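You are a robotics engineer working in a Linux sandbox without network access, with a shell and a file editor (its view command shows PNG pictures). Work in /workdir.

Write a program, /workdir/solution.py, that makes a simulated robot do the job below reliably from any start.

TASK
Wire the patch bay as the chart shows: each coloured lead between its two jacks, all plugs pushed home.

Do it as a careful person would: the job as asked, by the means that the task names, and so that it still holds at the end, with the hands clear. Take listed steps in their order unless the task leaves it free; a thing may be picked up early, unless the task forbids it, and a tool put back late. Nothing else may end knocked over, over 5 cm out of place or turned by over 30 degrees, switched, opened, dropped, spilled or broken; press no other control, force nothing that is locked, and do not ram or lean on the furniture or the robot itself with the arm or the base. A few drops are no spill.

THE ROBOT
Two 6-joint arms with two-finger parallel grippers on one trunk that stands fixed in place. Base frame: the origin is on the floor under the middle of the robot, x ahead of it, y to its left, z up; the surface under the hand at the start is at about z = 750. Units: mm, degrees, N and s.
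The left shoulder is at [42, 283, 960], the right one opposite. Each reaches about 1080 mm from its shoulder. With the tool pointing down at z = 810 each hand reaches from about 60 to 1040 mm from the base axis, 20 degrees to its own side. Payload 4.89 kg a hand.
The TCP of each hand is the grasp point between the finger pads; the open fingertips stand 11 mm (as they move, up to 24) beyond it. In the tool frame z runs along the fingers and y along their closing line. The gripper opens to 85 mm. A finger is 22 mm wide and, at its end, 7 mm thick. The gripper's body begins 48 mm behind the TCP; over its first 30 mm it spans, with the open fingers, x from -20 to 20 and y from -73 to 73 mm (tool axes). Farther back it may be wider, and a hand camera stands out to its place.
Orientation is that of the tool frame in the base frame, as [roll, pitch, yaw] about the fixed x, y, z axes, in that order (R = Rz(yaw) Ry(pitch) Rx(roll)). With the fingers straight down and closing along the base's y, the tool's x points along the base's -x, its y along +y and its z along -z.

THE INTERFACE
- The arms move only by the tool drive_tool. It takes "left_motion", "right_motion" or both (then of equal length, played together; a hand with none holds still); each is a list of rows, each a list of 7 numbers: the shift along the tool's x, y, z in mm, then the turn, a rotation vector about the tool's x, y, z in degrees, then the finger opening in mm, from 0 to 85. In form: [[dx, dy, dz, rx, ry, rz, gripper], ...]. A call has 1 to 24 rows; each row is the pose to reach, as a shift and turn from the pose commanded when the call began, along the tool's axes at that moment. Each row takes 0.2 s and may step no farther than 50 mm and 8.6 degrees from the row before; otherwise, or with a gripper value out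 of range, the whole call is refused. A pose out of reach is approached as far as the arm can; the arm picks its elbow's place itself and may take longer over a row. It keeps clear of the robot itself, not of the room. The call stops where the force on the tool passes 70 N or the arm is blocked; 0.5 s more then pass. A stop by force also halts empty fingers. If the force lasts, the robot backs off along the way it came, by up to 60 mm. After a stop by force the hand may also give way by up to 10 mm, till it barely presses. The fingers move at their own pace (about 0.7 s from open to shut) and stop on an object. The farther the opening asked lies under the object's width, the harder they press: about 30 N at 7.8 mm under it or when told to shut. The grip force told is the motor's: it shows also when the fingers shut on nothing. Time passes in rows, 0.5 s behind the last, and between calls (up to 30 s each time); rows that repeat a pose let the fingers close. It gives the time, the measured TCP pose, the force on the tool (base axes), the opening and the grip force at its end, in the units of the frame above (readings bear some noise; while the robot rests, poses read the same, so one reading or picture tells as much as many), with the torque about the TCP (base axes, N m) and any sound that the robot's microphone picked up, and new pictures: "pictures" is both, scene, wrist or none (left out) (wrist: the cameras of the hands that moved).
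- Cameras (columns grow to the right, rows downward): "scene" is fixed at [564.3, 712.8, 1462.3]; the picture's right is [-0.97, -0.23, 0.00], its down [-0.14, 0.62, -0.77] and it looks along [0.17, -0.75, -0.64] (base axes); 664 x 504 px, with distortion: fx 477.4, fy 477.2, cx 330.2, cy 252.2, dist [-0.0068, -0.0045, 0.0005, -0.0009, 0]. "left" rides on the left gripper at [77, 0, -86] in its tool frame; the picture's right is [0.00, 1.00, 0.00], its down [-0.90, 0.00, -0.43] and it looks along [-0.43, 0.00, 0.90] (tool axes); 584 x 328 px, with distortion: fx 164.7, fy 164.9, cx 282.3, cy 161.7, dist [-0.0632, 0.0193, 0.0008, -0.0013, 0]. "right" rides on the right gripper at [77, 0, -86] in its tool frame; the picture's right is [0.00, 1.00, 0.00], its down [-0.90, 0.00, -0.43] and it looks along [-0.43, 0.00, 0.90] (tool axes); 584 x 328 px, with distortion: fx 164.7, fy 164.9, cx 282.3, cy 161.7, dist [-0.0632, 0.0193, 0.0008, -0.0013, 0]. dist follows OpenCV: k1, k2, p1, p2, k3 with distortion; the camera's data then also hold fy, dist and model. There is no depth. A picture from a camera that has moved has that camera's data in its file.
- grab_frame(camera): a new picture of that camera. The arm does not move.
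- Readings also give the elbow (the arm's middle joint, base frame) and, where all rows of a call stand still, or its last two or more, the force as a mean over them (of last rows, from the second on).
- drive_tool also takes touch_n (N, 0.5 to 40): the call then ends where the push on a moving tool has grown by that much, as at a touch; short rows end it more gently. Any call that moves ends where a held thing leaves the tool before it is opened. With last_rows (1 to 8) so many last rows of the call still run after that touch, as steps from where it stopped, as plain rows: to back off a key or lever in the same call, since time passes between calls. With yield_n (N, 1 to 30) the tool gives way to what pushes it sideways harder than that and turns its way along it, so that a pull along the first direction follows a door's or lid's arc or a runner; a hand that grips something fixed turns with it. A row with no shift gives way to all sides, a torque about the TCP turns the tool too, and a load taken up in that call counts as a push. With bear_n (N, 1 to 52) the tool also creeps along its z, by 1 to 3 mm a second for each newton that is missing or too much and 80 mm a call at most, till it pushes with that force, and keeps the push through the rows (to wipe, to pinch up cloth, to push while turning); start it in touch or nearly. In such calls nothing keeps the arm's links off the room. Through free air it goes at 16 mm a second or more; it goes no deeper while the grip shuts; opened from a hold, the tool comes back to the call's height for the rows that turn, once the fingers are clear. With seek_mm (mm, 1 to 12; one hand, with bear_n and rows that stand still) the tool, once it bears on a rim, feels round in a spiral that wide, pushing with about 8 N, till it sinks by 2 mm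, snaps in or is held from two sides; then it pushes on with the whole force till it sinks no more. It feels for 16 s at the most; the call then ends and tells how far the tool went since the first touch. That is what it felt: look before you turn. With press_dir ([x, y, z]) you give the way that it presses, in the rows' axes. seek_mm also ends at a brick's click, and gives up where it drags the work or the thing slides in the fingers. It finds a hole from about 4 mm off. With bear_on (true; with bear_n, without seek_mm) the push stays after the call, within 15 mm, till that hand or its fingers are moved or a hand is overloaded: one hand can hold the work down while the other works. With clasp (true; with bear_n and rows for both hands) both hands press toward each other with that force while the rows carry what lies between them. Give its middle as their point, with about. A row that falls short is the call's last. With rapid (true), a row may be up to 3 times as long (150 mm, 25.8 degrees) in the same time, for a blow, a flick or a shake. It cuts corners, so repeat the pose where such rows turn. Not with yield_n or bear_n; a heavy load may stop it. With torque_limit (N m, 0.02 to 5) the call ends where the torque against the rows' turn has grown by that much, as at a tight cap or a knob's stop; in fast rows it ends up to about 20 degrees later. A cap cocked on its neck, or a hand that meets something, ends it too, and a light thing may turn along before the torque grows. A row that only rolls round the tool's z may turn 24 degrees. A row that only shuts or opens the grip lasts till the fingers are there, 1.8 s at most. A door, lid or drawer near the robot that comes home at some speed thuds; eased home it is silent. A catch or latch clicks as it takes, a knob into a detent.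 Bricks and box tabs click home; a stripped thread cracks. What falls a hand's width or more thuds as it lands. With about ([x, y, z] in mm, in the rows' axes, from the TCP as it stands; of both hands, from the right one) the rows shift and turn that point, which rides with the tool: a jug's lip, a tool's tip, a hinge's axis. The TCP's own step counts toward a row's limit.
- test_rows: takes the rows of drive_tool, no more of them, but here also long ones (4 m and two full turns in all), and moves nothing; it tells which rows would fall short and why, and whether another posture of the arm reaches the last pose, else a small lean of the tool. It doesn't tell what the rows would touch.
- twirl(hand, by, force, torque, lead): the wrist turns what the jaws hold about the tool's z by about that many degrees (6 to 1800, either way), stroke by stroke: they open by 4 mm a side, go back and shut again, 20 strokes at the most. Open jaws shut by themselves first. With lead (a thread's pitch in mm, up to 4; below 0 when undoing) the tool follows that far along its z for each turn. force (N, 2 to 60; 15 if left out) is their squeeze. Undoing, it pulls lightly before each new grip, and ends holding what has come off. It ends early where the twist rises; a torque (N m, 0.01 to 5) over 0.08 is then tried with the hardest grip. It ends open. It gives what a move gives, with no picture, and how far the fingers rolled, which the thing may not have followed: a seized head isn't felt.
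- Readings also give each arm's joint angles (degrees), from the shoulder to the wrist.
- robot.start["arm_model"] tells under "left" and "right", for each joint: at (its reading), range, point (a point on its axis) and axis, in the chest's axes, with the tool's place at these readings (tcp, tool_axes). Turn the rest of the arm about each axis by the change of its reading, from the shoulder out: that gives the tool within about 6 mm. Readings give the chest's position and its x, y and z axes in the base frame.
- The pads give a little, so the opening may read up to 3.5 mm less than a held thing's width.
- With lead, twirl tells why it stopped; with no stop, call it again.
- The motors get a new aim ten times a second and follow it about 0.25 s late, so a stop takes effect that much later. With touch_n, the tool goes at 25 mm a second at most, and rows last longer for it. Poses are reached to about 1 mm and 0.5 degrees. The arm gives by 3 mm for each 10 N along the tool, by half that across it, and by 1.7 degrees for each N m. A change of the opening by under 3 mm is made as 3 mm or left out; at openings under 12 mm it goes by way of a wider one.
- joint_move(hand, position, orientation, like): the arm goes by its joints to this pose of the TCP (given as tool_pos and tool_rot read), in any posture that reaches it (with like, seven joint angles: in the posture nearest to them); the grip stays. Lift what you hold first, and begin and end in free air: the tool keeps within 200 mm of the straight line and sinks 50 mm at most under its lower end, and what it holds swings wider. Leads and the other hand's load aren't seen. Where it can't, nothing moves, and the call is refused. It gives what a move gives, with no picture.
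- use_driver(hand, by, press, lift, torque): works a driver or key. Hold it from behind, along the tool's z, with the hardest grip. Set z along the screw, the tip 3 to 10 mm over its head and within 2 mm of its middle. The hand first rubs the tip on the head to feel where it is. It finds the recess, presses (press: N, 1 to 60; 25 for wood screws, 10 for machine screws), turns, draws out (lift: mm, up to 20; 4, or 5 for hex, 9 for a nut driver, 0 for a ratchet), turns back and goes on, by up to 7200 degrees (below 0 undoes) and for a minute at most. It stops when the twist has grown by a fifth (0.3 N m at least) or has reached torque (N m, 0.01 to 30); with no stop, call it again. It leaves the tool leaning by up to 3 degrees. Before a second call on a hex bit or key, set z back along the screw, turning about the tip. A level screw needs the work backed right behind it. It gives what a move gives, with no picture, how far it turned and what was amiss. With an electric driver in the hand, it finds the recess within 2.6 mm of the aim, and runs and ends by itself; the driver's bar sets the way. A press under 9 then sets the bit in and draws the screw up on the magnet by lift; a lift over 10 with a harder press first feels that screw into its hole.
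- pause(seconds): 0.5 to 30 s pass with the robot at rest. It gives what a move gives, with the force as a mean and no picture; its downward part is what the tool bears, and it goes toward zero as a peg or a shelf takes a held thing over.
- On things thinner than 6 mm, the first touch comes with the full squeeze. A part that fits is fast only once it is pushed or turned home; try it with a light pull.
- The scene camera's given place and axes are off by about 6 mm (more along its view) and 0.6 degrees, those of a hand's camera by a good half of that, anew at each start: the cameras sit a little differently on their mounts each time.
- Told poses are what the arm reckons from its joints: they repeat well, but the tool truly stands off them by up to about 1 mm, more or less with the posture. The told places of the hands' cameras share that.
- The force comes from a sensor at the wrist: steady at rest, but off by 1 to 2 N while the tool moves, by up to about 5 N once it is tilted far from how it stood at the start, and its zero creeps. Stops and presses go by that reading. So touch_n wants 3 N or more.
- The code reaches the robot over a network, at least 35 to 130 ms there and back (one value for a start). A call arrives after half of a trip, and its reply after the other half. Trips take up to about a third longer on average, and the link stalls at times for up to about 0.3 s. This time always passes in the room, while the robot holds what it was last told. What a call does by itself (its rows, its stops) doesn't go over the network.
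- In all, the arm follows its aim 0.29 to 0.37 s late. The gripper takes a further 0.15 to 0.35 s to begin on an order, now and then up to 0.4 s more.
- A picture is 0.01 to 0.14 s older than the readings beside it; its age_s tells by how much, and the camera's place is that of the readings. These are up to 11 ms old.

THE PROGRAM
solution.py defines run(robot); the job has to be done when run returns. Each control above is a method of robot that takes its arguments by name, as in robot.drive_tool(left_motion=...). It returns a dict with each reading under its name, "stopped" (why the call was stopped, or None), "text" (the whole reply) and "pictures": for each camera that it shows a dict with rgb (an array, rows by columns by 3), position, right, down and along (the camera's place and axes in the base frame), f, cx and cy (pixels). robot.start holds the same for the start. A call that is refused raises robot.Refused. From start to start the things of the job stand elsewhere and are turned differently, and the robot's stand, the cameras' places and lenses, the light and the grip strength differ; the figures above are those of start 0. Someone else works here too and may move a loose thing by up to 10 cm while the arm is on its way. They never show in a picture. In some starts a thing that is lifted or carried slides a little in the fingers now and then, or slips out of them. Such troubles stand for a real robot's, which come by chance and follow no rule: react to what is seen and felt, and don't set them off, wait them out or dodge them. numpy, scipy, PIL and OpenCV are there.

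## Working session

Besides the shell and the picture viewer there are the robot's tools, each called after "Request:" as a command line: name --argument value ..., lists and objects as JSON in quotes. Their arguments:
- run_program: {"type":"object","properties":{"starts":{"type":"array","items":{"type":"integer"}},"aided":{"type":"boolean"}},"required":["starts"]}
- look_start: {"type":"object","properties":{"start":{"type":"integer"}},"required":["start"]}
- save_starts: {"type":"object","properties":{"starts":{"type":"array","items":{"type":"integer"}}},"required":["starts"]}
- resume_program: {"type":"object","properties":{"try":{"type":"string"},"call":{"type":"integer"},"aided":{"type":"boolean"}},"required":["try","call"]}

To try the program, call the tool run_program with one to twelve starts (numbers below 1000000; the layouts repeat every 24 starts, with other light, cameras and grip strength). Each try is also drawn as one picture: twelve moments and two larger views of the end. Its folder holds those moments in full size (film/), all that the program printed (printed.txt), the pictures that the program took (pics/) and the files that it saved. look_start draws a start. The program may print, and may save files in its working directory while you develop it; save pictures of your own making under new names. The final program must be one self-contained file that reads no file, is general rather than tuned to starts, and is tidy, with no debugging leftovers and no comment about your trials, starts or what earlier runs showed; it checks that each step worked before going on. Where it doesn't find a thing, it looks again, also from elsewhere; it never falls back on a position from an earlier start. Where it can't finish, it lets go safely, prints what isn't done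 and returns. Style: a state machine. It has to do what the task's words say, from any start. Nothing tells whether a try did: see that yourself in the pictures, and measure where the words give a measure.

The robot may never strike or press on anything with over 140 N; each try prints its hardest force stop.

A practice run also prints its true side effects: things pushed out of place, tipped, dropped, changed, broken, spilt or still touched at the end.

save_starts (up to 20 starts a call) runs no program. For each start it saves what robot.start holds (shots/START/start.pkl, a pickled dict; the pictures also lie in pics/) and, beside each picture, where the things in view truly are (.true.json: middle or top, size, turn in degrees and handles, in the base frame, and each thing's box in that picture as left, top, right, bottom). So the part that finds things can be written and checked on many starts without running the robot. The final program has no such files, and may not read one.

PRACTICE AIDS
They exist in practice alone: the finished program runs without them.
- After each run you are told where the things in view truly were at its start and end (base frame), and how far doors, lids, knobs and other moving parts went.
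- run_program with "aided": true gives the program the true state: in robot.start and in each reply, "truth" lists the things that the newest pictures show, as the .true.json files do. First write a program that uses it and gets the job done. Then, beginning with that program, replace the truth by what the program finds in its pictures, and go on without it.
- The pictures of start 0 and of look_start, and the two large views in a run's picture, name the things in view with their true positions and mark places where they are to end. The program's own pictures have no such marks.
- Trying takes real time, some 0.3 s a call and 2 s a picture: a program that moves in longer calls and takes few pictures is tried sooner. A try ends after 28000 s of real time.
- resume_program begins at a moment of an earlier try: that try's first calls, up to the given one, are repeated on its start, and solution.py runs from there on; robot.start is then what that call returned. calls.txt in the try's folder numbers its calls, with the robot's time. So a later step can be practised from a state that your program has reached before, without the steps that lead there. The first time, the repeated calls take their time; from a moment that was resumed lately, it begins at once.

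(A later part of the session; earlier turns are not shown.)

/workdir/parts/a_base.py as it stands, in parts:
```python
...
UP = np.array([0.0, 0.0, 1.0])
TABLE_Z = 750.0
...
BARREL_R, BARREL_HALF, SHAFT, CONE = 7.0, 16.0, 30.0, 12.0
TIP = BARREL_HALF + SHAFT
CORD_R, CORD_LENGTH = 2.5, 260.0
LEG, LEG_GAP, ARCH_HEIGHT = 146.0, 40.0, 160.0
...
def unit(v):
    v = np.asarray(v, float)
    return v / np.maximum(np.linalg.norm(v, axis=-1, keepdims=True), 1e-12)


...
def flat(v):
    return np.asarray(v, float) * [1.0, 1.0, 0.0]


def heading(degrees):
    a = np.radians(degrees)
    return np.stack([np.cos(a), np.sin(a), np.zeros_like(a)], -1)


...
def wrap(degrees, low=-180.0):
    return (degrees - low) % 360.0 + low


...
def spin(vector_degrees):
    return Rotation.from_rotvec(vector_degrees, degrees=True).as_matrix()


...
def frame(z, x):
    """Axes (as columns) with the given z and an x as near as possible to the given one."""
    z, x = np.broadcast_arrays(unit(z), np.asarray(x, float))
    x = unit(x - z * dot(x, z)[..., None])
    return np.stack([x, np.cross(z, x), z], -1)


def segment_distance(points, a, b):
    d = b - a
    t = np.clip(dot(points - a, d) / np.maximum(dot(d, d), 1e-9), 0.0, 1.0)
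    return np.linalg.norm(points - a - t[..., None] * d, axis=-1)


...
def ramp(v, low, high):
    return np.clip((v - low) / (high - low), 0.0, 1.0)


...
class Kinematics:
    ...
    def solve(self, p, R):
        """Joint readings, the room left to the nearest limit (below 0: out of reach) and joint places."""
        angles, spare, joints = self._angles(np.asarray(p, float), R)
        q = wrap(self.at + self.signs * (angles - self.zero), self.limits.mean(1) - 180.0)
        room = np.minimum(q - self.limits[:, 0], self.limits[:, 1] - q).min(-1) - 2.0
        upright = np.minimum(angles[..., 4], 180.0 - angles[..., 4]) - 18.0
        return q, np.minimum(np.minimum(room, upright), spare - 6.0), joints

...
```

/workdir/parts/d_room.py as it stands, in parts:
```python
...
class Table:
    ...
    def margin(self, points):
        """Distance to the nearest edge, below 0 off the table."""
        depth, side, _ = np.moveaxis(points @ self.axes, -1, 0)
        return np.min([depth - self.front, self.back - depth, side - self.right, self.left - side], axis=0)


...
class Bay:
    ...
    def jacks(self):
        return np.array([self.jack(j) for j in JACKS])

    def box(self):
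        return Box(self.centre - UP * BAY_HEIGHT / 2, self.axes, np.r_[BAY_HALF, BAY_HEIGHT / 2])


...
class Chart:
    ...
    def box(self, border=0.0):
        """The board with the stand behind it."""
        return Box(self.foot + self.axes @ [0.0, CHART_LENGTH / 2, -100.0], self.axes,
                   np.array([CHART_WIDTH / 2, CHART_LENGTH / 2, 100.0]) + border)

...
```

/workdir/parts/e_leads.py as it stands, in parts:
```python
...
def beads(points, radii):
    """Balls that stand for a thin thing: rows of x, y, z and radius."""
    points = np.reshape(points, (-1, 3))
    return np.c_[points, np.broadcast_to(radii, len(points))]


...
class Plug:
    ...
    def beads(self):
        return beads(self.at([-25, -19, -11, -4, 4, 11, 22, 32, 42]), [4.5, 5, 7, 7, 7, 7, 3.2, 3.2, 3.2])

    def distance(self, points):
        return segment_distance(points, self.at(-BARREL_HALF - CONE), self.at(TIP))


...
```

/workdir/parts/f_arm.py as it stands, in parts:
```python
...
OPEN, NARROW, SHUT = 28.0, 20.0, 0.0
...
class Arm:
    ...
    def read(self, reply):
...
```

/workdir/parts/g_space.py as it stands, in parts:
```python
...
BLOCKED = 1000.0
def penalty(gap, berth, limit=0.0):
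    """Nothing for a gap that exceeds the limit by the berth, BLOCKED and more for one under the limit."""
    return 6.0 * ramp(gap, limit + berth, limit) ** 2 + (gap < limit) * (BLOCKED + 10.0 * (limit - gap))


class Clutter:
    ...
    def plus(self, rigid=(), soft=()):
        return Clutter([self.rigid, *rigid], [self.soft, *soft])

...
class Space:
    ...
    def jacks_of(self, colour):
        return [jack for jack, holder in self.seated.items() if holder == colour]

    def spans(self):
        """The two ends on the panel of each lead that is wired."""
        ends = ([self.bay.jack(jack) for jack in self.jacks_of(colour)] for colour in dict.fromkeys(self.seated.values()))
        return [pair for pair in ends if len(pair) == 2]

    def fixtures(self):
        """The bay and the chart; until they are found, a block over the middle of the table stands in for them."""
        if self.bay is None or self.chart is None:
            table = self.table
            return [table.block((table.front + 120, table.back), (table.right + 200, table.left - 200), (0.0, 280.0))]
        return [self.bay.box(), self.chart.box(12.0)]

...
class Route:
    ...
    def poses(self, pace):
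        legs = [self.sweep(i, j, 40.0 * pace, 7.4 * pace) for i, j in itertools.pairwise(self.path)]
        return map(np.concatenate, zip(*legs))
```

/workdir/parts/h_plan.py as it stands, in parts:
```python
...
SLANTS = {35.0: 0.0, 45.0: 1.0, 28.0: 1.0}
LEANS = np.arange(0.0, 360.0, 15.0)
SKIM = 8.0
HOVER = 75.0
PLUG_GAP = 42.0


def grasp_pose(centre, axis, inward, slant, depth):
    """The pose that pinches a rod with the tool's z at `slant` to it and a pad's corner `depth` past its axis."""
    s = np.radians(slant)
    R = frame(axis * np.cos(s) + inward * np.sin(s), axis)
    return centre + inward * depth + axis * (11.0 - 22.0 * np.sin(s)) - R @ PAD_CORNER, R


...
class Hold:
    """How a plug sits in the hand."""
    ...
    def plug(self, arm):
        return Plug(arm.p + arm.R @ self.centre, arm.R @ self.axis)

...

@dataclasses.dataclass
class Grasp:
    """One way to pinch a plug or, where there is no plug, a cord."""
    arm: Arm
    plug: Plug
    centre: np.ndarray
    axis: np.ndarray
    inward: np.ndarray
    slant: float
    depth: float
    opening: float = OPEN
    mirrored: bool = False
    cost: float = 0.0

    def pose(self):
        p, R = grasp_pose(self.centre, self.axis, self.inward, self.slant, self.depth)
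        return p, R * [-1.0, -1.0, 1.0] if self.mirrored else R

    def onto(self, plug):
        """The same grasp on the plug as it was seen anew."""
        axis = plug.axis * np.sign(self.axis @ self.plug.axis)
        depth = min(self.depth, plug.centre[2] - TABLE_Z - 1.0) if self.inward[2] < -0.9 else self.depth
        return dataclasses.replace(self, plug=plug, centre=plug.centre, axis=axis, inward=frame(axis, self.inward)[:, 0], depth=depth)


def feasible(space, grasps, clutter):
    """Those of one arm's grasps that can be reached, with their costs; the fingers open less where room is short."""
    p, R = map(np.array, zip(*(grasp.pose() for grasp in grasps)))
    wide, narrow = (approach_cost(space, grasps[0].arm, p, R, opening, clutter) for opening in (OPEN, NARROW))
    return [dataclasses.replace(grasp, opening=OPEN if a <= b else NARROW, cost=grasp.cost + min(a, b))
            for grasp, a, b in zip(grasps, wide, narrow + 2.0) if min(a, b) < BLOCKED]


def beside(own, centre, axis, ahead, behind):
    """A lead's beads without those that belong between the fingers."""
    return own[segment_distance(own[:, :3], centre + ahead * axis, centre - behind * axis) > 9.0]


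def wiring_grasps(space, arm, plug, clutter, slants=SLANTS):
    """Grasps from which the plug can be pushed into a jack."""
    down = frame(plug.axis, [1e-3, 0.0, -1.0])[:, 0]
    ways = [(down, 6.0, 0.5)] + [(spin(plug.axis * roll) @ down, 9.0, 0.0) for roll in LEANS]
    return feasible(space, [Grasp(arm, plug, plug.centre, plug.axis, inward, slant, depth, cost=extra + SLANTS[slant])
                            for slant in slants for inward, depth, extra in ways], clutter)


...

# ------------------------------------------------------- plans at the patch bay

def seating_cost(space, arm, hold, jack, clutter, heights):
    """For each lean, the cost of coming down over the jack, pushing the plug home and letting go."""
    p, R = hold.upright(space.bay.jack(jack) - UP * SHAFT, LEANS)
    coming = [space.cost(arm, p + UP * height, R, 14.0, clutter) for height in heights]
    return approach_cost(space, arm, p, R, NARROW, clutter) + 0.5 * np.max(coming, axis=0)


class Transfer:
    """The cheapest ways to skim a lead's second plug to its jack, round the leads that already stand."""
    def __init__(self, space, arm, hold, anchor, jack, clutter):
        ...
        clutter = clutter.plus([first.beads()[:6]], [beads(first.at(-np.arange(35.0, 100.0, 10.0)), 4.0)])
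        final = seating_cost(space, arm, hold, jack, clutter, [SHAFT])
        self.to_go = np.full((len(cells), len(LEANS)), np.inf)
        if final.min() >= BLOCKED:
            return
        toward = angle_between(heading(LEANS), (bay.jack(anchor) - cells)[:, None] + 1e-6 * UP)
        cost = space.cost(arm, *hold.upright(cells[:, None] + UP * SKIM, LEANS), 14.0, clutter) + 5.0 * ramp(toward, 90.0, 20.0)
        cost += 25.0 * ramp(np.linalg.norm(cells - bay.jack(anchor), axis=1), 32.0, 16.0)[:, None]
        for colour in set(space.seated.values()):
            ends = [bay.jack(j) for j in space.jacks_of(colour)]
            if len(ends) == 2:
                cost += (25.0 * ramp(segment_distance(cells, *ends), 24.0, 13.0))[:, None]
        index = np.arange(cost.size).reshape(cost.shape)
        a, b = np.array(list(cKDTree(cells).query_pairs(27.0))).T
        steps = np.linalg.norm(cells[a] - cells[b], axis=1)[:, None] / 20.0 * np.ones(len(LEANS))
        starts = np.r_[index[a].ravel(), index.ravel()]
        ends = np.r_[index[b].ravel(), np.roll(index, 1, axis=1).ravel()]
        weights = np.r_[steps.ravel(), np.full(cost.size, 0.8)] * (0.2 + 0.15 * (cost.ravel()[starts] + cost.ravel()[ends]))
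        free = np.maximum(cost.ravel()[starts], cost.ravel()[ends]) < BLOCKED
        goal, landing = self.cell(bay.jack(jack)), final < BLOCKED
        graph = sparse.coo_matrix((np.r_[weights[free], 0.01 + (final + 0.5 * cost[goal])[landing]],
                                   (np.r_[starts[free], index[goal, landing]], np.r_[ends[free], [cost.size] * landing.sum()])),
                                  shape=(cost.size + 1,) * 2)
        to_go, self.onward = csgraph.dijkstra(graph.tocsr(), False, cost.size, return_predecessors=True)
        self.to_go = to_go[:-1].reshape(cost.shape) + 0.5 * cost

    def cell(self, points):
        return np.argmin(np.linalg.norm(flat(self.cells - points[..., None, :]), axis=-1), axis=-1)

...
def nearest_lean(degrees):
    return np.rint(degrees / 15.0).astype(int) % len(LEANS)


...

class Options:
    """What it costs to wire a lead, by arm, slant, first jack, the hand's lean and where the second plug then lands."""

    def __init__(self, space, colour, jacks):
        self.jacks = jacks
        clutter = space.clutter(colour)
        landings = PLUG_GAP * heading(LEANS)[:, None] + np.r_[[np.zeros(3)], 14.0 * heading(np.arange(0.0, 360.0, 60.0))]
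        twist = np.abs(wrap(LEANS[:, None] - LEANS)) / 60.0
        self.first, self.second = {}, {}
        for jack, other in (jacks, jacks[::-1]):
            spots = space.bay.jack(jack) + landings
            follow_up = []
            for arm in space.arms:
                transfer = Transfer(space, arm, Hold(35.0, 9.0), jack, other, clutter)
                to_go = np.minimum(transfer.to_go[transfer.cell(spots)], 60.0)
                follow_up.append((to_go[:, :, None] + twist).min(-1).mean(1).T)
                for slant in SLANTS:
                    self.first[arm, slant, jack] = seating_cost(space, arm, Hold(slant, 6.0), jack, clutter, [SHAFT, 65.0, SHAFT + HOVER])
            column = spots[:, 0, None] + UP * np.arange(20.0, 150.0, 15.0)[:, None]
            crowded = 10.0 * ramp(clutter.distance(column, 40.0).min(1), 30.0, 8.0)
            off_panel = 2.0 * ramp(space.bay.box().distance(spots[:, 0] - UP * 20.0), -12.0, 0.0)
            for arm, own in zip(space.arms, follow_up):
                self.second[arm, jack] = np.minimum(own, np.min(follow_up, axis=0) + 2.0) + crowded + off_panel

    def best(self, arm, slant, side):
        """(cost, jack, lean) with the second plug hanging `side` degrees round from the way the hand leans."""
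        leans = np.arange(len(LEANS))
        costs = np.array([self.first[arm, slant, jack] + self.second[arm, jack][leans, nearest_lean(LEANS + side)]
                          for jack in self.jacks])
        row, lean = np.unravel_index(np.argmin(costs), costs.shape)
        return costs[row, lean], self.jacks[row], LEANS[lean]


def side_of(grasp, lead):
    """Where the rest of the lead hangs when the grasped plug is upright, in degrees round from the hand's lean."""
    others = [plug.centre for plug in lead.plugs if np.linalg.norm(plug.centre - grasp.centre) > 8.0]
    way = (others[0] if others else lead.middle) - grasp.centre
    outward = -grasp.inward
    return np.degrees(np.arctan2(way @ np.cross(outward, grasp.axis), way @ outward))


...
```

```bash
cd /workdir; python3 - <<'E'
s=open('parts/h_plan.py').read()
def sub(a,b):
    global s
    assert s.count(a)==1,(a[:60],s.count(a)); s=s.replace(a,b)
sub('HOVER = 75.0\nPLUG_GAP = 42.0\n','HOVER = 90.0\nHANG_GAP, HANG_DROP = 43.0, 58.0\n')
a=s.index('@dataclasses.dataclass'); b=s.index('def feasible(')
s=s[:a]+'''@dataclasses.dataclass
class Grasp:
    """One way to pinch a plug or, where there is no plug, a cord. `rest` points to the rest of the lead."""
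    arm: Arm
    plug: Plug
    centre: np.ndarray
    axis: np.ndarray
    inward: np.ndarray
    rest: np.ndarray
    slant: float
    depth: float
    opening: float = OPEN
    mirrored: bool = False
    length: float = LEG + TIP + 15.0
    cost: float = 0.0

    @property
    def side(self):
        """Where the rest of the lead lies, in degrees round the pinched part from the side that the hand is on."""
        return np.degrees(np.arctan2(self.rest @ np.cross(self.axis, self.inward), -self.rest @ self.inward))

    def pose(self, centre=None, axis=None):
        """The hand's pose; with a centre and an axis given, for the same grasp on a part that lies there."""
        where = (self.centre, self.axis, self.inward) if centre is None else (centre, axis, -UP)
        p, R = grasp_pose(*where, self.slant, self.depth)
        return p, R * [-1.0, -1.0, 1.0] if self.mirrored else R

    def onto(self, plug):
        """The same grasp on the plug as it was seen anew."""
        axis = plug.axis * np.sign(self.axis @ self.plug.axis)
        depth = min(self.depth, plug.centre[2] - TABLE_Z - 1.0) if self.inward[2] < -0.9 else self.depth
        return dataclasses.replace(self, plug=plug, centre=plug.centre, axis=axis, inward=frame(axis, self.inward)[:, 0], depth=depth)

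    def load(self, p, R):
        """Balls that cover the lead when it hangs from the hand at these poses."""
        place, axes = self.pose()
        held = p + R @ axes.T @ (self.centre - place)
        if self.plug is None:
            return held[:, None] - UP * np.linspace(40.0, self.length - 20.0, 6)[:, None], np.full(6, 30.0)
        axis, aside = R @ axes.T @ self.plug.axis, R @ axes.T @ frame(self.axis, self.rest)[:, 0]
        way = unit(0.45 * aside - axis)
        loose, bend = held + 95.0 * flat(way) + UP * (160.0 * way[:, 2:] - 200.0), held - 80.0 * axis
        balls = [held + 36.0 * axis, bend, (bend + loose) / 2 + 30.0 * UP, loose + 50.0 * UP, loose + 10.0 * UP, loose - 28.0 * UP]
        return np.stack(balls, 1), np.array([8.0, 12.0, 20.0, 20.0, 20.0, 20.0])

    def laying(self, bends, ways, steps=10):
        """Poses that lay the hanging lead out with its bend at the given places and its tips pointing the given ways.

        The tips touch first, then the hand sinks away from them."""
        left, side = np.cross(UP, ways), np.copysign(1.0, self.side)
        if self.plug is None:
            centres, axes, run, rise = bends, -side * left, self.length + 15.0, self.length + 10.0
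        else:
            sense = np.sign(self.axis @ self.plug.axis)
            centres, axes, run, rise = bends + LEG * ways - sense * side * LEG_GAP / 2 * left, sense * ways, 150.0, 262.0
        p, R = self.pose(flat(centres) + UP * (TABLE_Z + self.depth + 2.5), axes)
        angle = np.linspace(0.0, np.pi / 2, steps)[:, None]
        places = p[..., None, :] + ways[..., None, :] * run * (1 - np.sin(angle)) + UP * rise * np.cos(angle)
        return places, np.repeat(R[..., None, :, :], steps, axis=-3)


'''+s[b:]
a=s.index('def wiring_grasps('); b=s.index('# ------------------------------------------------------- plans at the patch bay')
s=s[:a]+'''def wiring_grasps(space, arm, plug, rest, clutter):
    """Grasps from which the plug can be pushed into a jack."""
    down = frame(plug.axis, [1e-3, 0.0, -1.0])[:, 0]
    ways = [(down, 6.0, 0.5)] + [(spin(plug.axis * roll) @ down, 9.0, 0.0) for roll in LEANS]
    return feasible(space, [Grasp(arm, plug, plug.centre, plug.axis, inward, rest, slant, depth, cost=extra + SLANTS[slant])
                            for slant in SLANTS for inward, depth, extra in ways], clutter)


def cord_holds(lead):
    """Places where a lying cord runs clearly: (point, direction, way to the rest, distance from the bend)."""
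    cord = lead.cord[lead.cord[:, 3] < 4.5, :3]
    if len(cord) == 0:
        return
    stout = np.average(lead.beads[:, :3], axis=0, weights=np.maximum(lead.beads[:, 3] - CORD_R, 0.01) ** 3)
    out = np.linalg.norm(cord - stout, axis=1)
    bend = cord[out > out.max() - 4.0].mean(0)
    for k, point in enumerate(cord):
        near, off = flat(cord[np.linalg.norm(cord - point, axis=1) < 17.0] - point), np.linalg.norm(point - bend)
        _, spread, axes = np.linalg.svd(near - near.mean(0))
        if (off < 30.0 or k % 2) and len(near) > 2 and spread[1] < 0.4 * spread[0] and np.linalg.norm(near.mean(0)) < 6.0:
            yield point, axes[0], cord.mean(0) - point, 1.15 * off


def carrying_grasps(space, arm, lead, others):
    """Grasps by which a lead on the table can be laid somewhere else."""
    rods = [Grasp(arm, plug, plug.centre, plug.axis, -UP, lead.rest(plug), 0.0, 9.0) for plug in lead.plugs]
    rods += [Grasp(arm, None, point, axis, -UP, rest, 0.0, 13.0, length=Grasp.length + off, cost=1.5 + off / 15)
             for point, axis, rest, off in cord_holds(lead)]
    found = []
    for rod in rods:
        depth = min(rod.centre[2] - TABLE_Z - 1.0, rod.depth)
        cost = rod.cost + (0.0 if rod.plug else 1.5 * ramp(depth, 6.0, 2.0))
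        grasps = [dataclasses.replace(rod, axis=sign * rod.axis, inward=frame(rod.axis, -UP)[:, 0], slant=slant, depth=depth,
                                      mirrored=mirrored, cost=cost + abs(slant - 65.0) / 40)
                  for sign in (1, -1) for slant, mirrored in CARRYING_SLANTS]
        own = beside(lead.beads, rod.centre, rod.axis, *((TIP, 60.0) if rod.plug else (28.0, 28.0)))
        stiff = (own[:, 3] > 3.0) | (rod.plug is not None)
        found += feasible(space, grasps, others.plus([own[stiff]], [own[~stiff]]))
    return sorted(found, key=lambda grasp: grasp.cost)


'''+s[b:]
sub('LEANS = np.arange','CARRYING_SLANTS = ((32, False), (42, False), (55, False), (70, False), (90, False), (58, True), (72, True))\nLEANS = np.arange')
sub('''        for colour in set(space.seated.values()):
            ends = [bay.jack(j) for j in space.jacks_of(colour)]
            if len(ends) == 2:
                cost += (25.0 * ramp(segment_distance(cells, *ends), 24.0, 13.0))[:, None]
        index = np.arange(cost.size).reshape(cost.shape)
        a, b = np.array(list(cKDTree(cells).query_pairs(27.0))).T
''','''        index = np.arange(cost.size).reshape(cost.shape)
        a, b = np.array(sorted(cKDTree(cells).query_pairs(27.0))).T
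        for one, other in space.spans():
            cost += 8.0 * ramp(segment_distance(cells, one, other), 24.0, 10.0)[:, None]
            across = (cells - one) @ np.cross(UP, other - one)
            under = (across[a] * across[b] <= 0) & (segment_distance((cells[a] + cells[b]) / 2, one, other) < 14.0)
            a, b = a[~under], b[~under]
''')
a=s.index('class Options:')
s=s[:a]+'''class Options:
    """What it costs to wire a lead, by arm, slant, first jack, the hand's lean and where the second plug then lands."""

    def __init__(self, space, colour, jacks, failed):
        self.jacks = jacks
        clutter = space.clutter(colour)
        landings = HANG_GAP * heading(LEANS)[:, None] + np.r_[[np.zeros(3)], 12.0 * heading(np.arange(0.0, 360.0, 60.0))]
        twist = np.abs(wrap(LEANS[:, None] - LEANS)) / 60.0
        self.first, self.second = {}, {}
        for jack, other in (jacks, jacks[::-1]):
            spots = space.bay.jack(jack) + landings
            tried = sum(3.0 * ramp(np.abs(wrap(LEANS - lean)), 30.0, 0.0) for where, lean in failed if where == jack)
            follow_up = []
            for arm in space.arms:
                transfer = Transfer(space, arm, Hold(35.0, 9.0), jack, other, clutter)
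                to_go = np.minimum(transfer.to_go[transfer.cell(spots)], 60.0)
                follow_up.append((to_go[:, :, None] + twist).min(-1).mean(1).T)
                for slant in SLANTS:
                    self.first[arm, slant, jack] = tried + seating_cost(space, arm, Hold(slant, 6.0), jack, clutter, [SHAFT, 75.0, SHAFT + HOVER])
            column = spots[:, 0, None] + UP * np.arange(20.0, 150.0, 15.0)[:, None]
            crowded = 10.0 * ramp(clutter.distance(column, 40.0).min(1), 30.0, 8.0)
            off_panel = 12.0 * ramp(space.bay.box().distance(spots[:, 0] - UP * 26.0), -20.0, 0.0)
            for arm, own in zip(space.arms, follow_up):
                self.second[arm, jack] = np.minimum(own, np.min(follow_up, axis=0) + 2.0) + crowded + off_panel

    def best(self, arm, slant, side):
        """(cost, jack, lean) with the second plug hanging `side` degrees round from the way the hand leans."""
        leans = np.arange(len(LEANS))
        costs = np.array([self.first[arm, slant, jack] + self.second[arm, jack][leans, nearest_lean(LEANS + side)]
                          for jack in self.jacks])
        row, lean = np.unravel_index(np.argmin(costs), costs.shape)
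        return costs[row, lean], self.jacks[row], LEANS[lean]

    def least(self):
        return min(self.best(arm, slant, side)[0] + SLANTS[slant] for arm, slant, _ in self.first for side in (-90, 90))


# ------------------------------------------------------------ laying a lead down

def laid_out(bends, ways):
    """Points along leads at rest, with their bends at the given places and their tips pointing the given ways."""
    along = np.r_[0.0, np.repeat(np.linspace(20.0, LEG + TIP, 8), 2)][:, None]
    across = np.r_[0.0, np.tile([-LEG_GAP / 2, LEG_GAP / 2], 8)][:, None]
    return bends[..., None, :] + along * ways[..., None, :] + across * np.cross(UP, ways)[..., None, :]


class Places:
    """Where a lead can be laid in the clear, the best place first; with options, so that it is easy to wire from there."""

    def __init__(self, space, colour, options=None):
        self.space, self.clutter, table = space, space.clutter(colour), space.table
        spots = np.array([table.point(depth, side, BARREL_R) for depth in np.arange(table.front + 45, table.front + 480, 25.0)
                          for side in np.arange(table.right + 150, table.left - 60, 40.0)])
        middles, ways = np.repeat(spots, len(LEANS), axis=0), np.tile(heading(LEANS), (len(spots), 1))
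        bends = middles - ways * (LEG + TIP) / 2
        points = laid_out(bends, ways)
        gap = np.min([box.distance(points) for box in space.fixtures()] + [table.margin(points) - 20.0], axis=(0, 2))
        gap[gap > 14.0] = np.minimum(gap[gap > 14.0], self.clutter.distance(points[gap > 14.0], 90.0).min(1) - 15.0)
        bends, ways, middles, cost = (values[gap > 14.0] for values in (bends, ways, middles, penalty(gap, 40.0, 14.0)))
        if options is None:
            along, across, _ = ((middles - space.bay.centre) @ space.bay.axes).T
            cost += 6.0 * ramp(np.abs(along), 330.0, 230.0) * (across < 0)
        else:
            cost += self._wiring_cost(options, bends, ways)
        order = np.argsort(cost)[:400]
        self.bends, self.ways, self.costs = bends[order], ways[order], cost[order]

    def _wiring_cost(self, options, bends, ways):
        cost = np.full(len(bends), BLOCKED)
        for arm, side in itertools.product(self.space.arms, (-1.0, 1.0)):
            wiring = options.best(arm, 35.0, 90.0 * side)[0]
            better = np.flatnonzero(cost > wiring)
            centres = bends[better] + LEG * ways[better] - side * LEG_GAP / 2 * np.cross(UP, ways[better]) + 10.0 * UP
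            taking = [np.minimum(self.space.cost(arm, *grasp_pose(centres, ways[better] @ spin(UP * swing), -UP, 35.0, 6.0),
                                                 OPEN, self.clutter, 12.0), 12.0 if swing else BLOCKED) for swing in (-20.0, 0.0, 20.0)]
            cost[better] = np.minimum(cost[better], wiring + np.mean(taking, axis=0))
        return cost

    def choose(self, grasp):
        """The best place for a lead that is held so: (cost, bend, way of its tips)."""
        if len(self.costs) == 0:
            return np.inf, None, None
        places, axes = grasp.laying(self.bends, self.ways, 4)
        laying = self.space.cost(grasp.arm, places, axes, OPEN, self.clutter).max(1)
        arriving = self.space.cost(grasp.arm, places[:, 0], axes[:, 0], OPEN, self.space.clutter(strict=True), 16.0)
        turning = np.abs(grasp.arm.kinematics.solve(places[:, 0], axes[:, 0])[0] - grasp.arm.kinematics.solve(*grasp.pose())[0]).max(1)
        costs = self.costs + np.maximum(laying, arriving) + turning / 150 + np.linalg.norm(self.bends - grasp.centre, axis=1) / 400
        best = np.argmin(costs)
        return costs[best], self.bends[best], self.ways[best]


def plan_move(space, colour, options=None):
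    """The best way to lay a lead somewhere else: (cost, grasp, bend, way of its tips)."""
    places, best = Places(space, colour, options), (np.inf, None, None, None)
    for arm in space.arms:
        for grasp in carrying_grasps(space, arm, space.lying[colour], places.clutter)[:14]:
            if grasp.cost + places.costs.min(initial=np.inf) >= best[0]:
                break
            cost, bend, way = places.choose(grasp)
            if grasp.cost + cost < best[0]:
                best = (grasp.cost + cost, grasp, bend, way)
    return best
'''
open('parts/h_plan.py','w').write(s)
s=open('parts/e_leads.py').read()
s=s.rstrip('\n')+'''

    def rest(self, plug):
        """The way from one plug to the rest of the lead."""
        others = [other.centre for other in self.plugs if other is not plug]
        return (others[0] if others else self.middle) - plug.centre
'''
open('parts/e_leads.py','w').write(s)
E
tail -22 parts/e_leads.py
```

```text
    if len(stout) == 0:
        return []
    spots = (stout[:, None] + plane_grid(np.zeros(3), np.eye(3), (3, 3), 3.0).reshape(-1, 3)).reshape(-1, 3)
    plugs = [settle_plug(views, colour, plug) for plug in find_plugs(views, colour, spots, True)[:2]]
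    return [plug for plug in plugs if plug.score > 0.5]


class Lead:
    """A lead on the table: beads along its cord, and its plugs as far as they were made out."""

    def __init__(self, cord, plugs=()):
        self.plugs = list(plugs)
        for plug in self.plugs:
            cord = cord[plug.distance(cord[:, :3]) > BARREL_R + 4]
        self.cord = cord
        self.beads = np.concatenate([cord] + [plug.beads() for plug in self.plugs])
        self.middle = self.beads[:, :3].mean(0)

    def rest(self, plug):
        """The way from one plug to the rest of the lead."""
        others = [other.centre for other in self.plugs if other is not plug]
        return (others[0] if others else self.middle) - plug.centre
```

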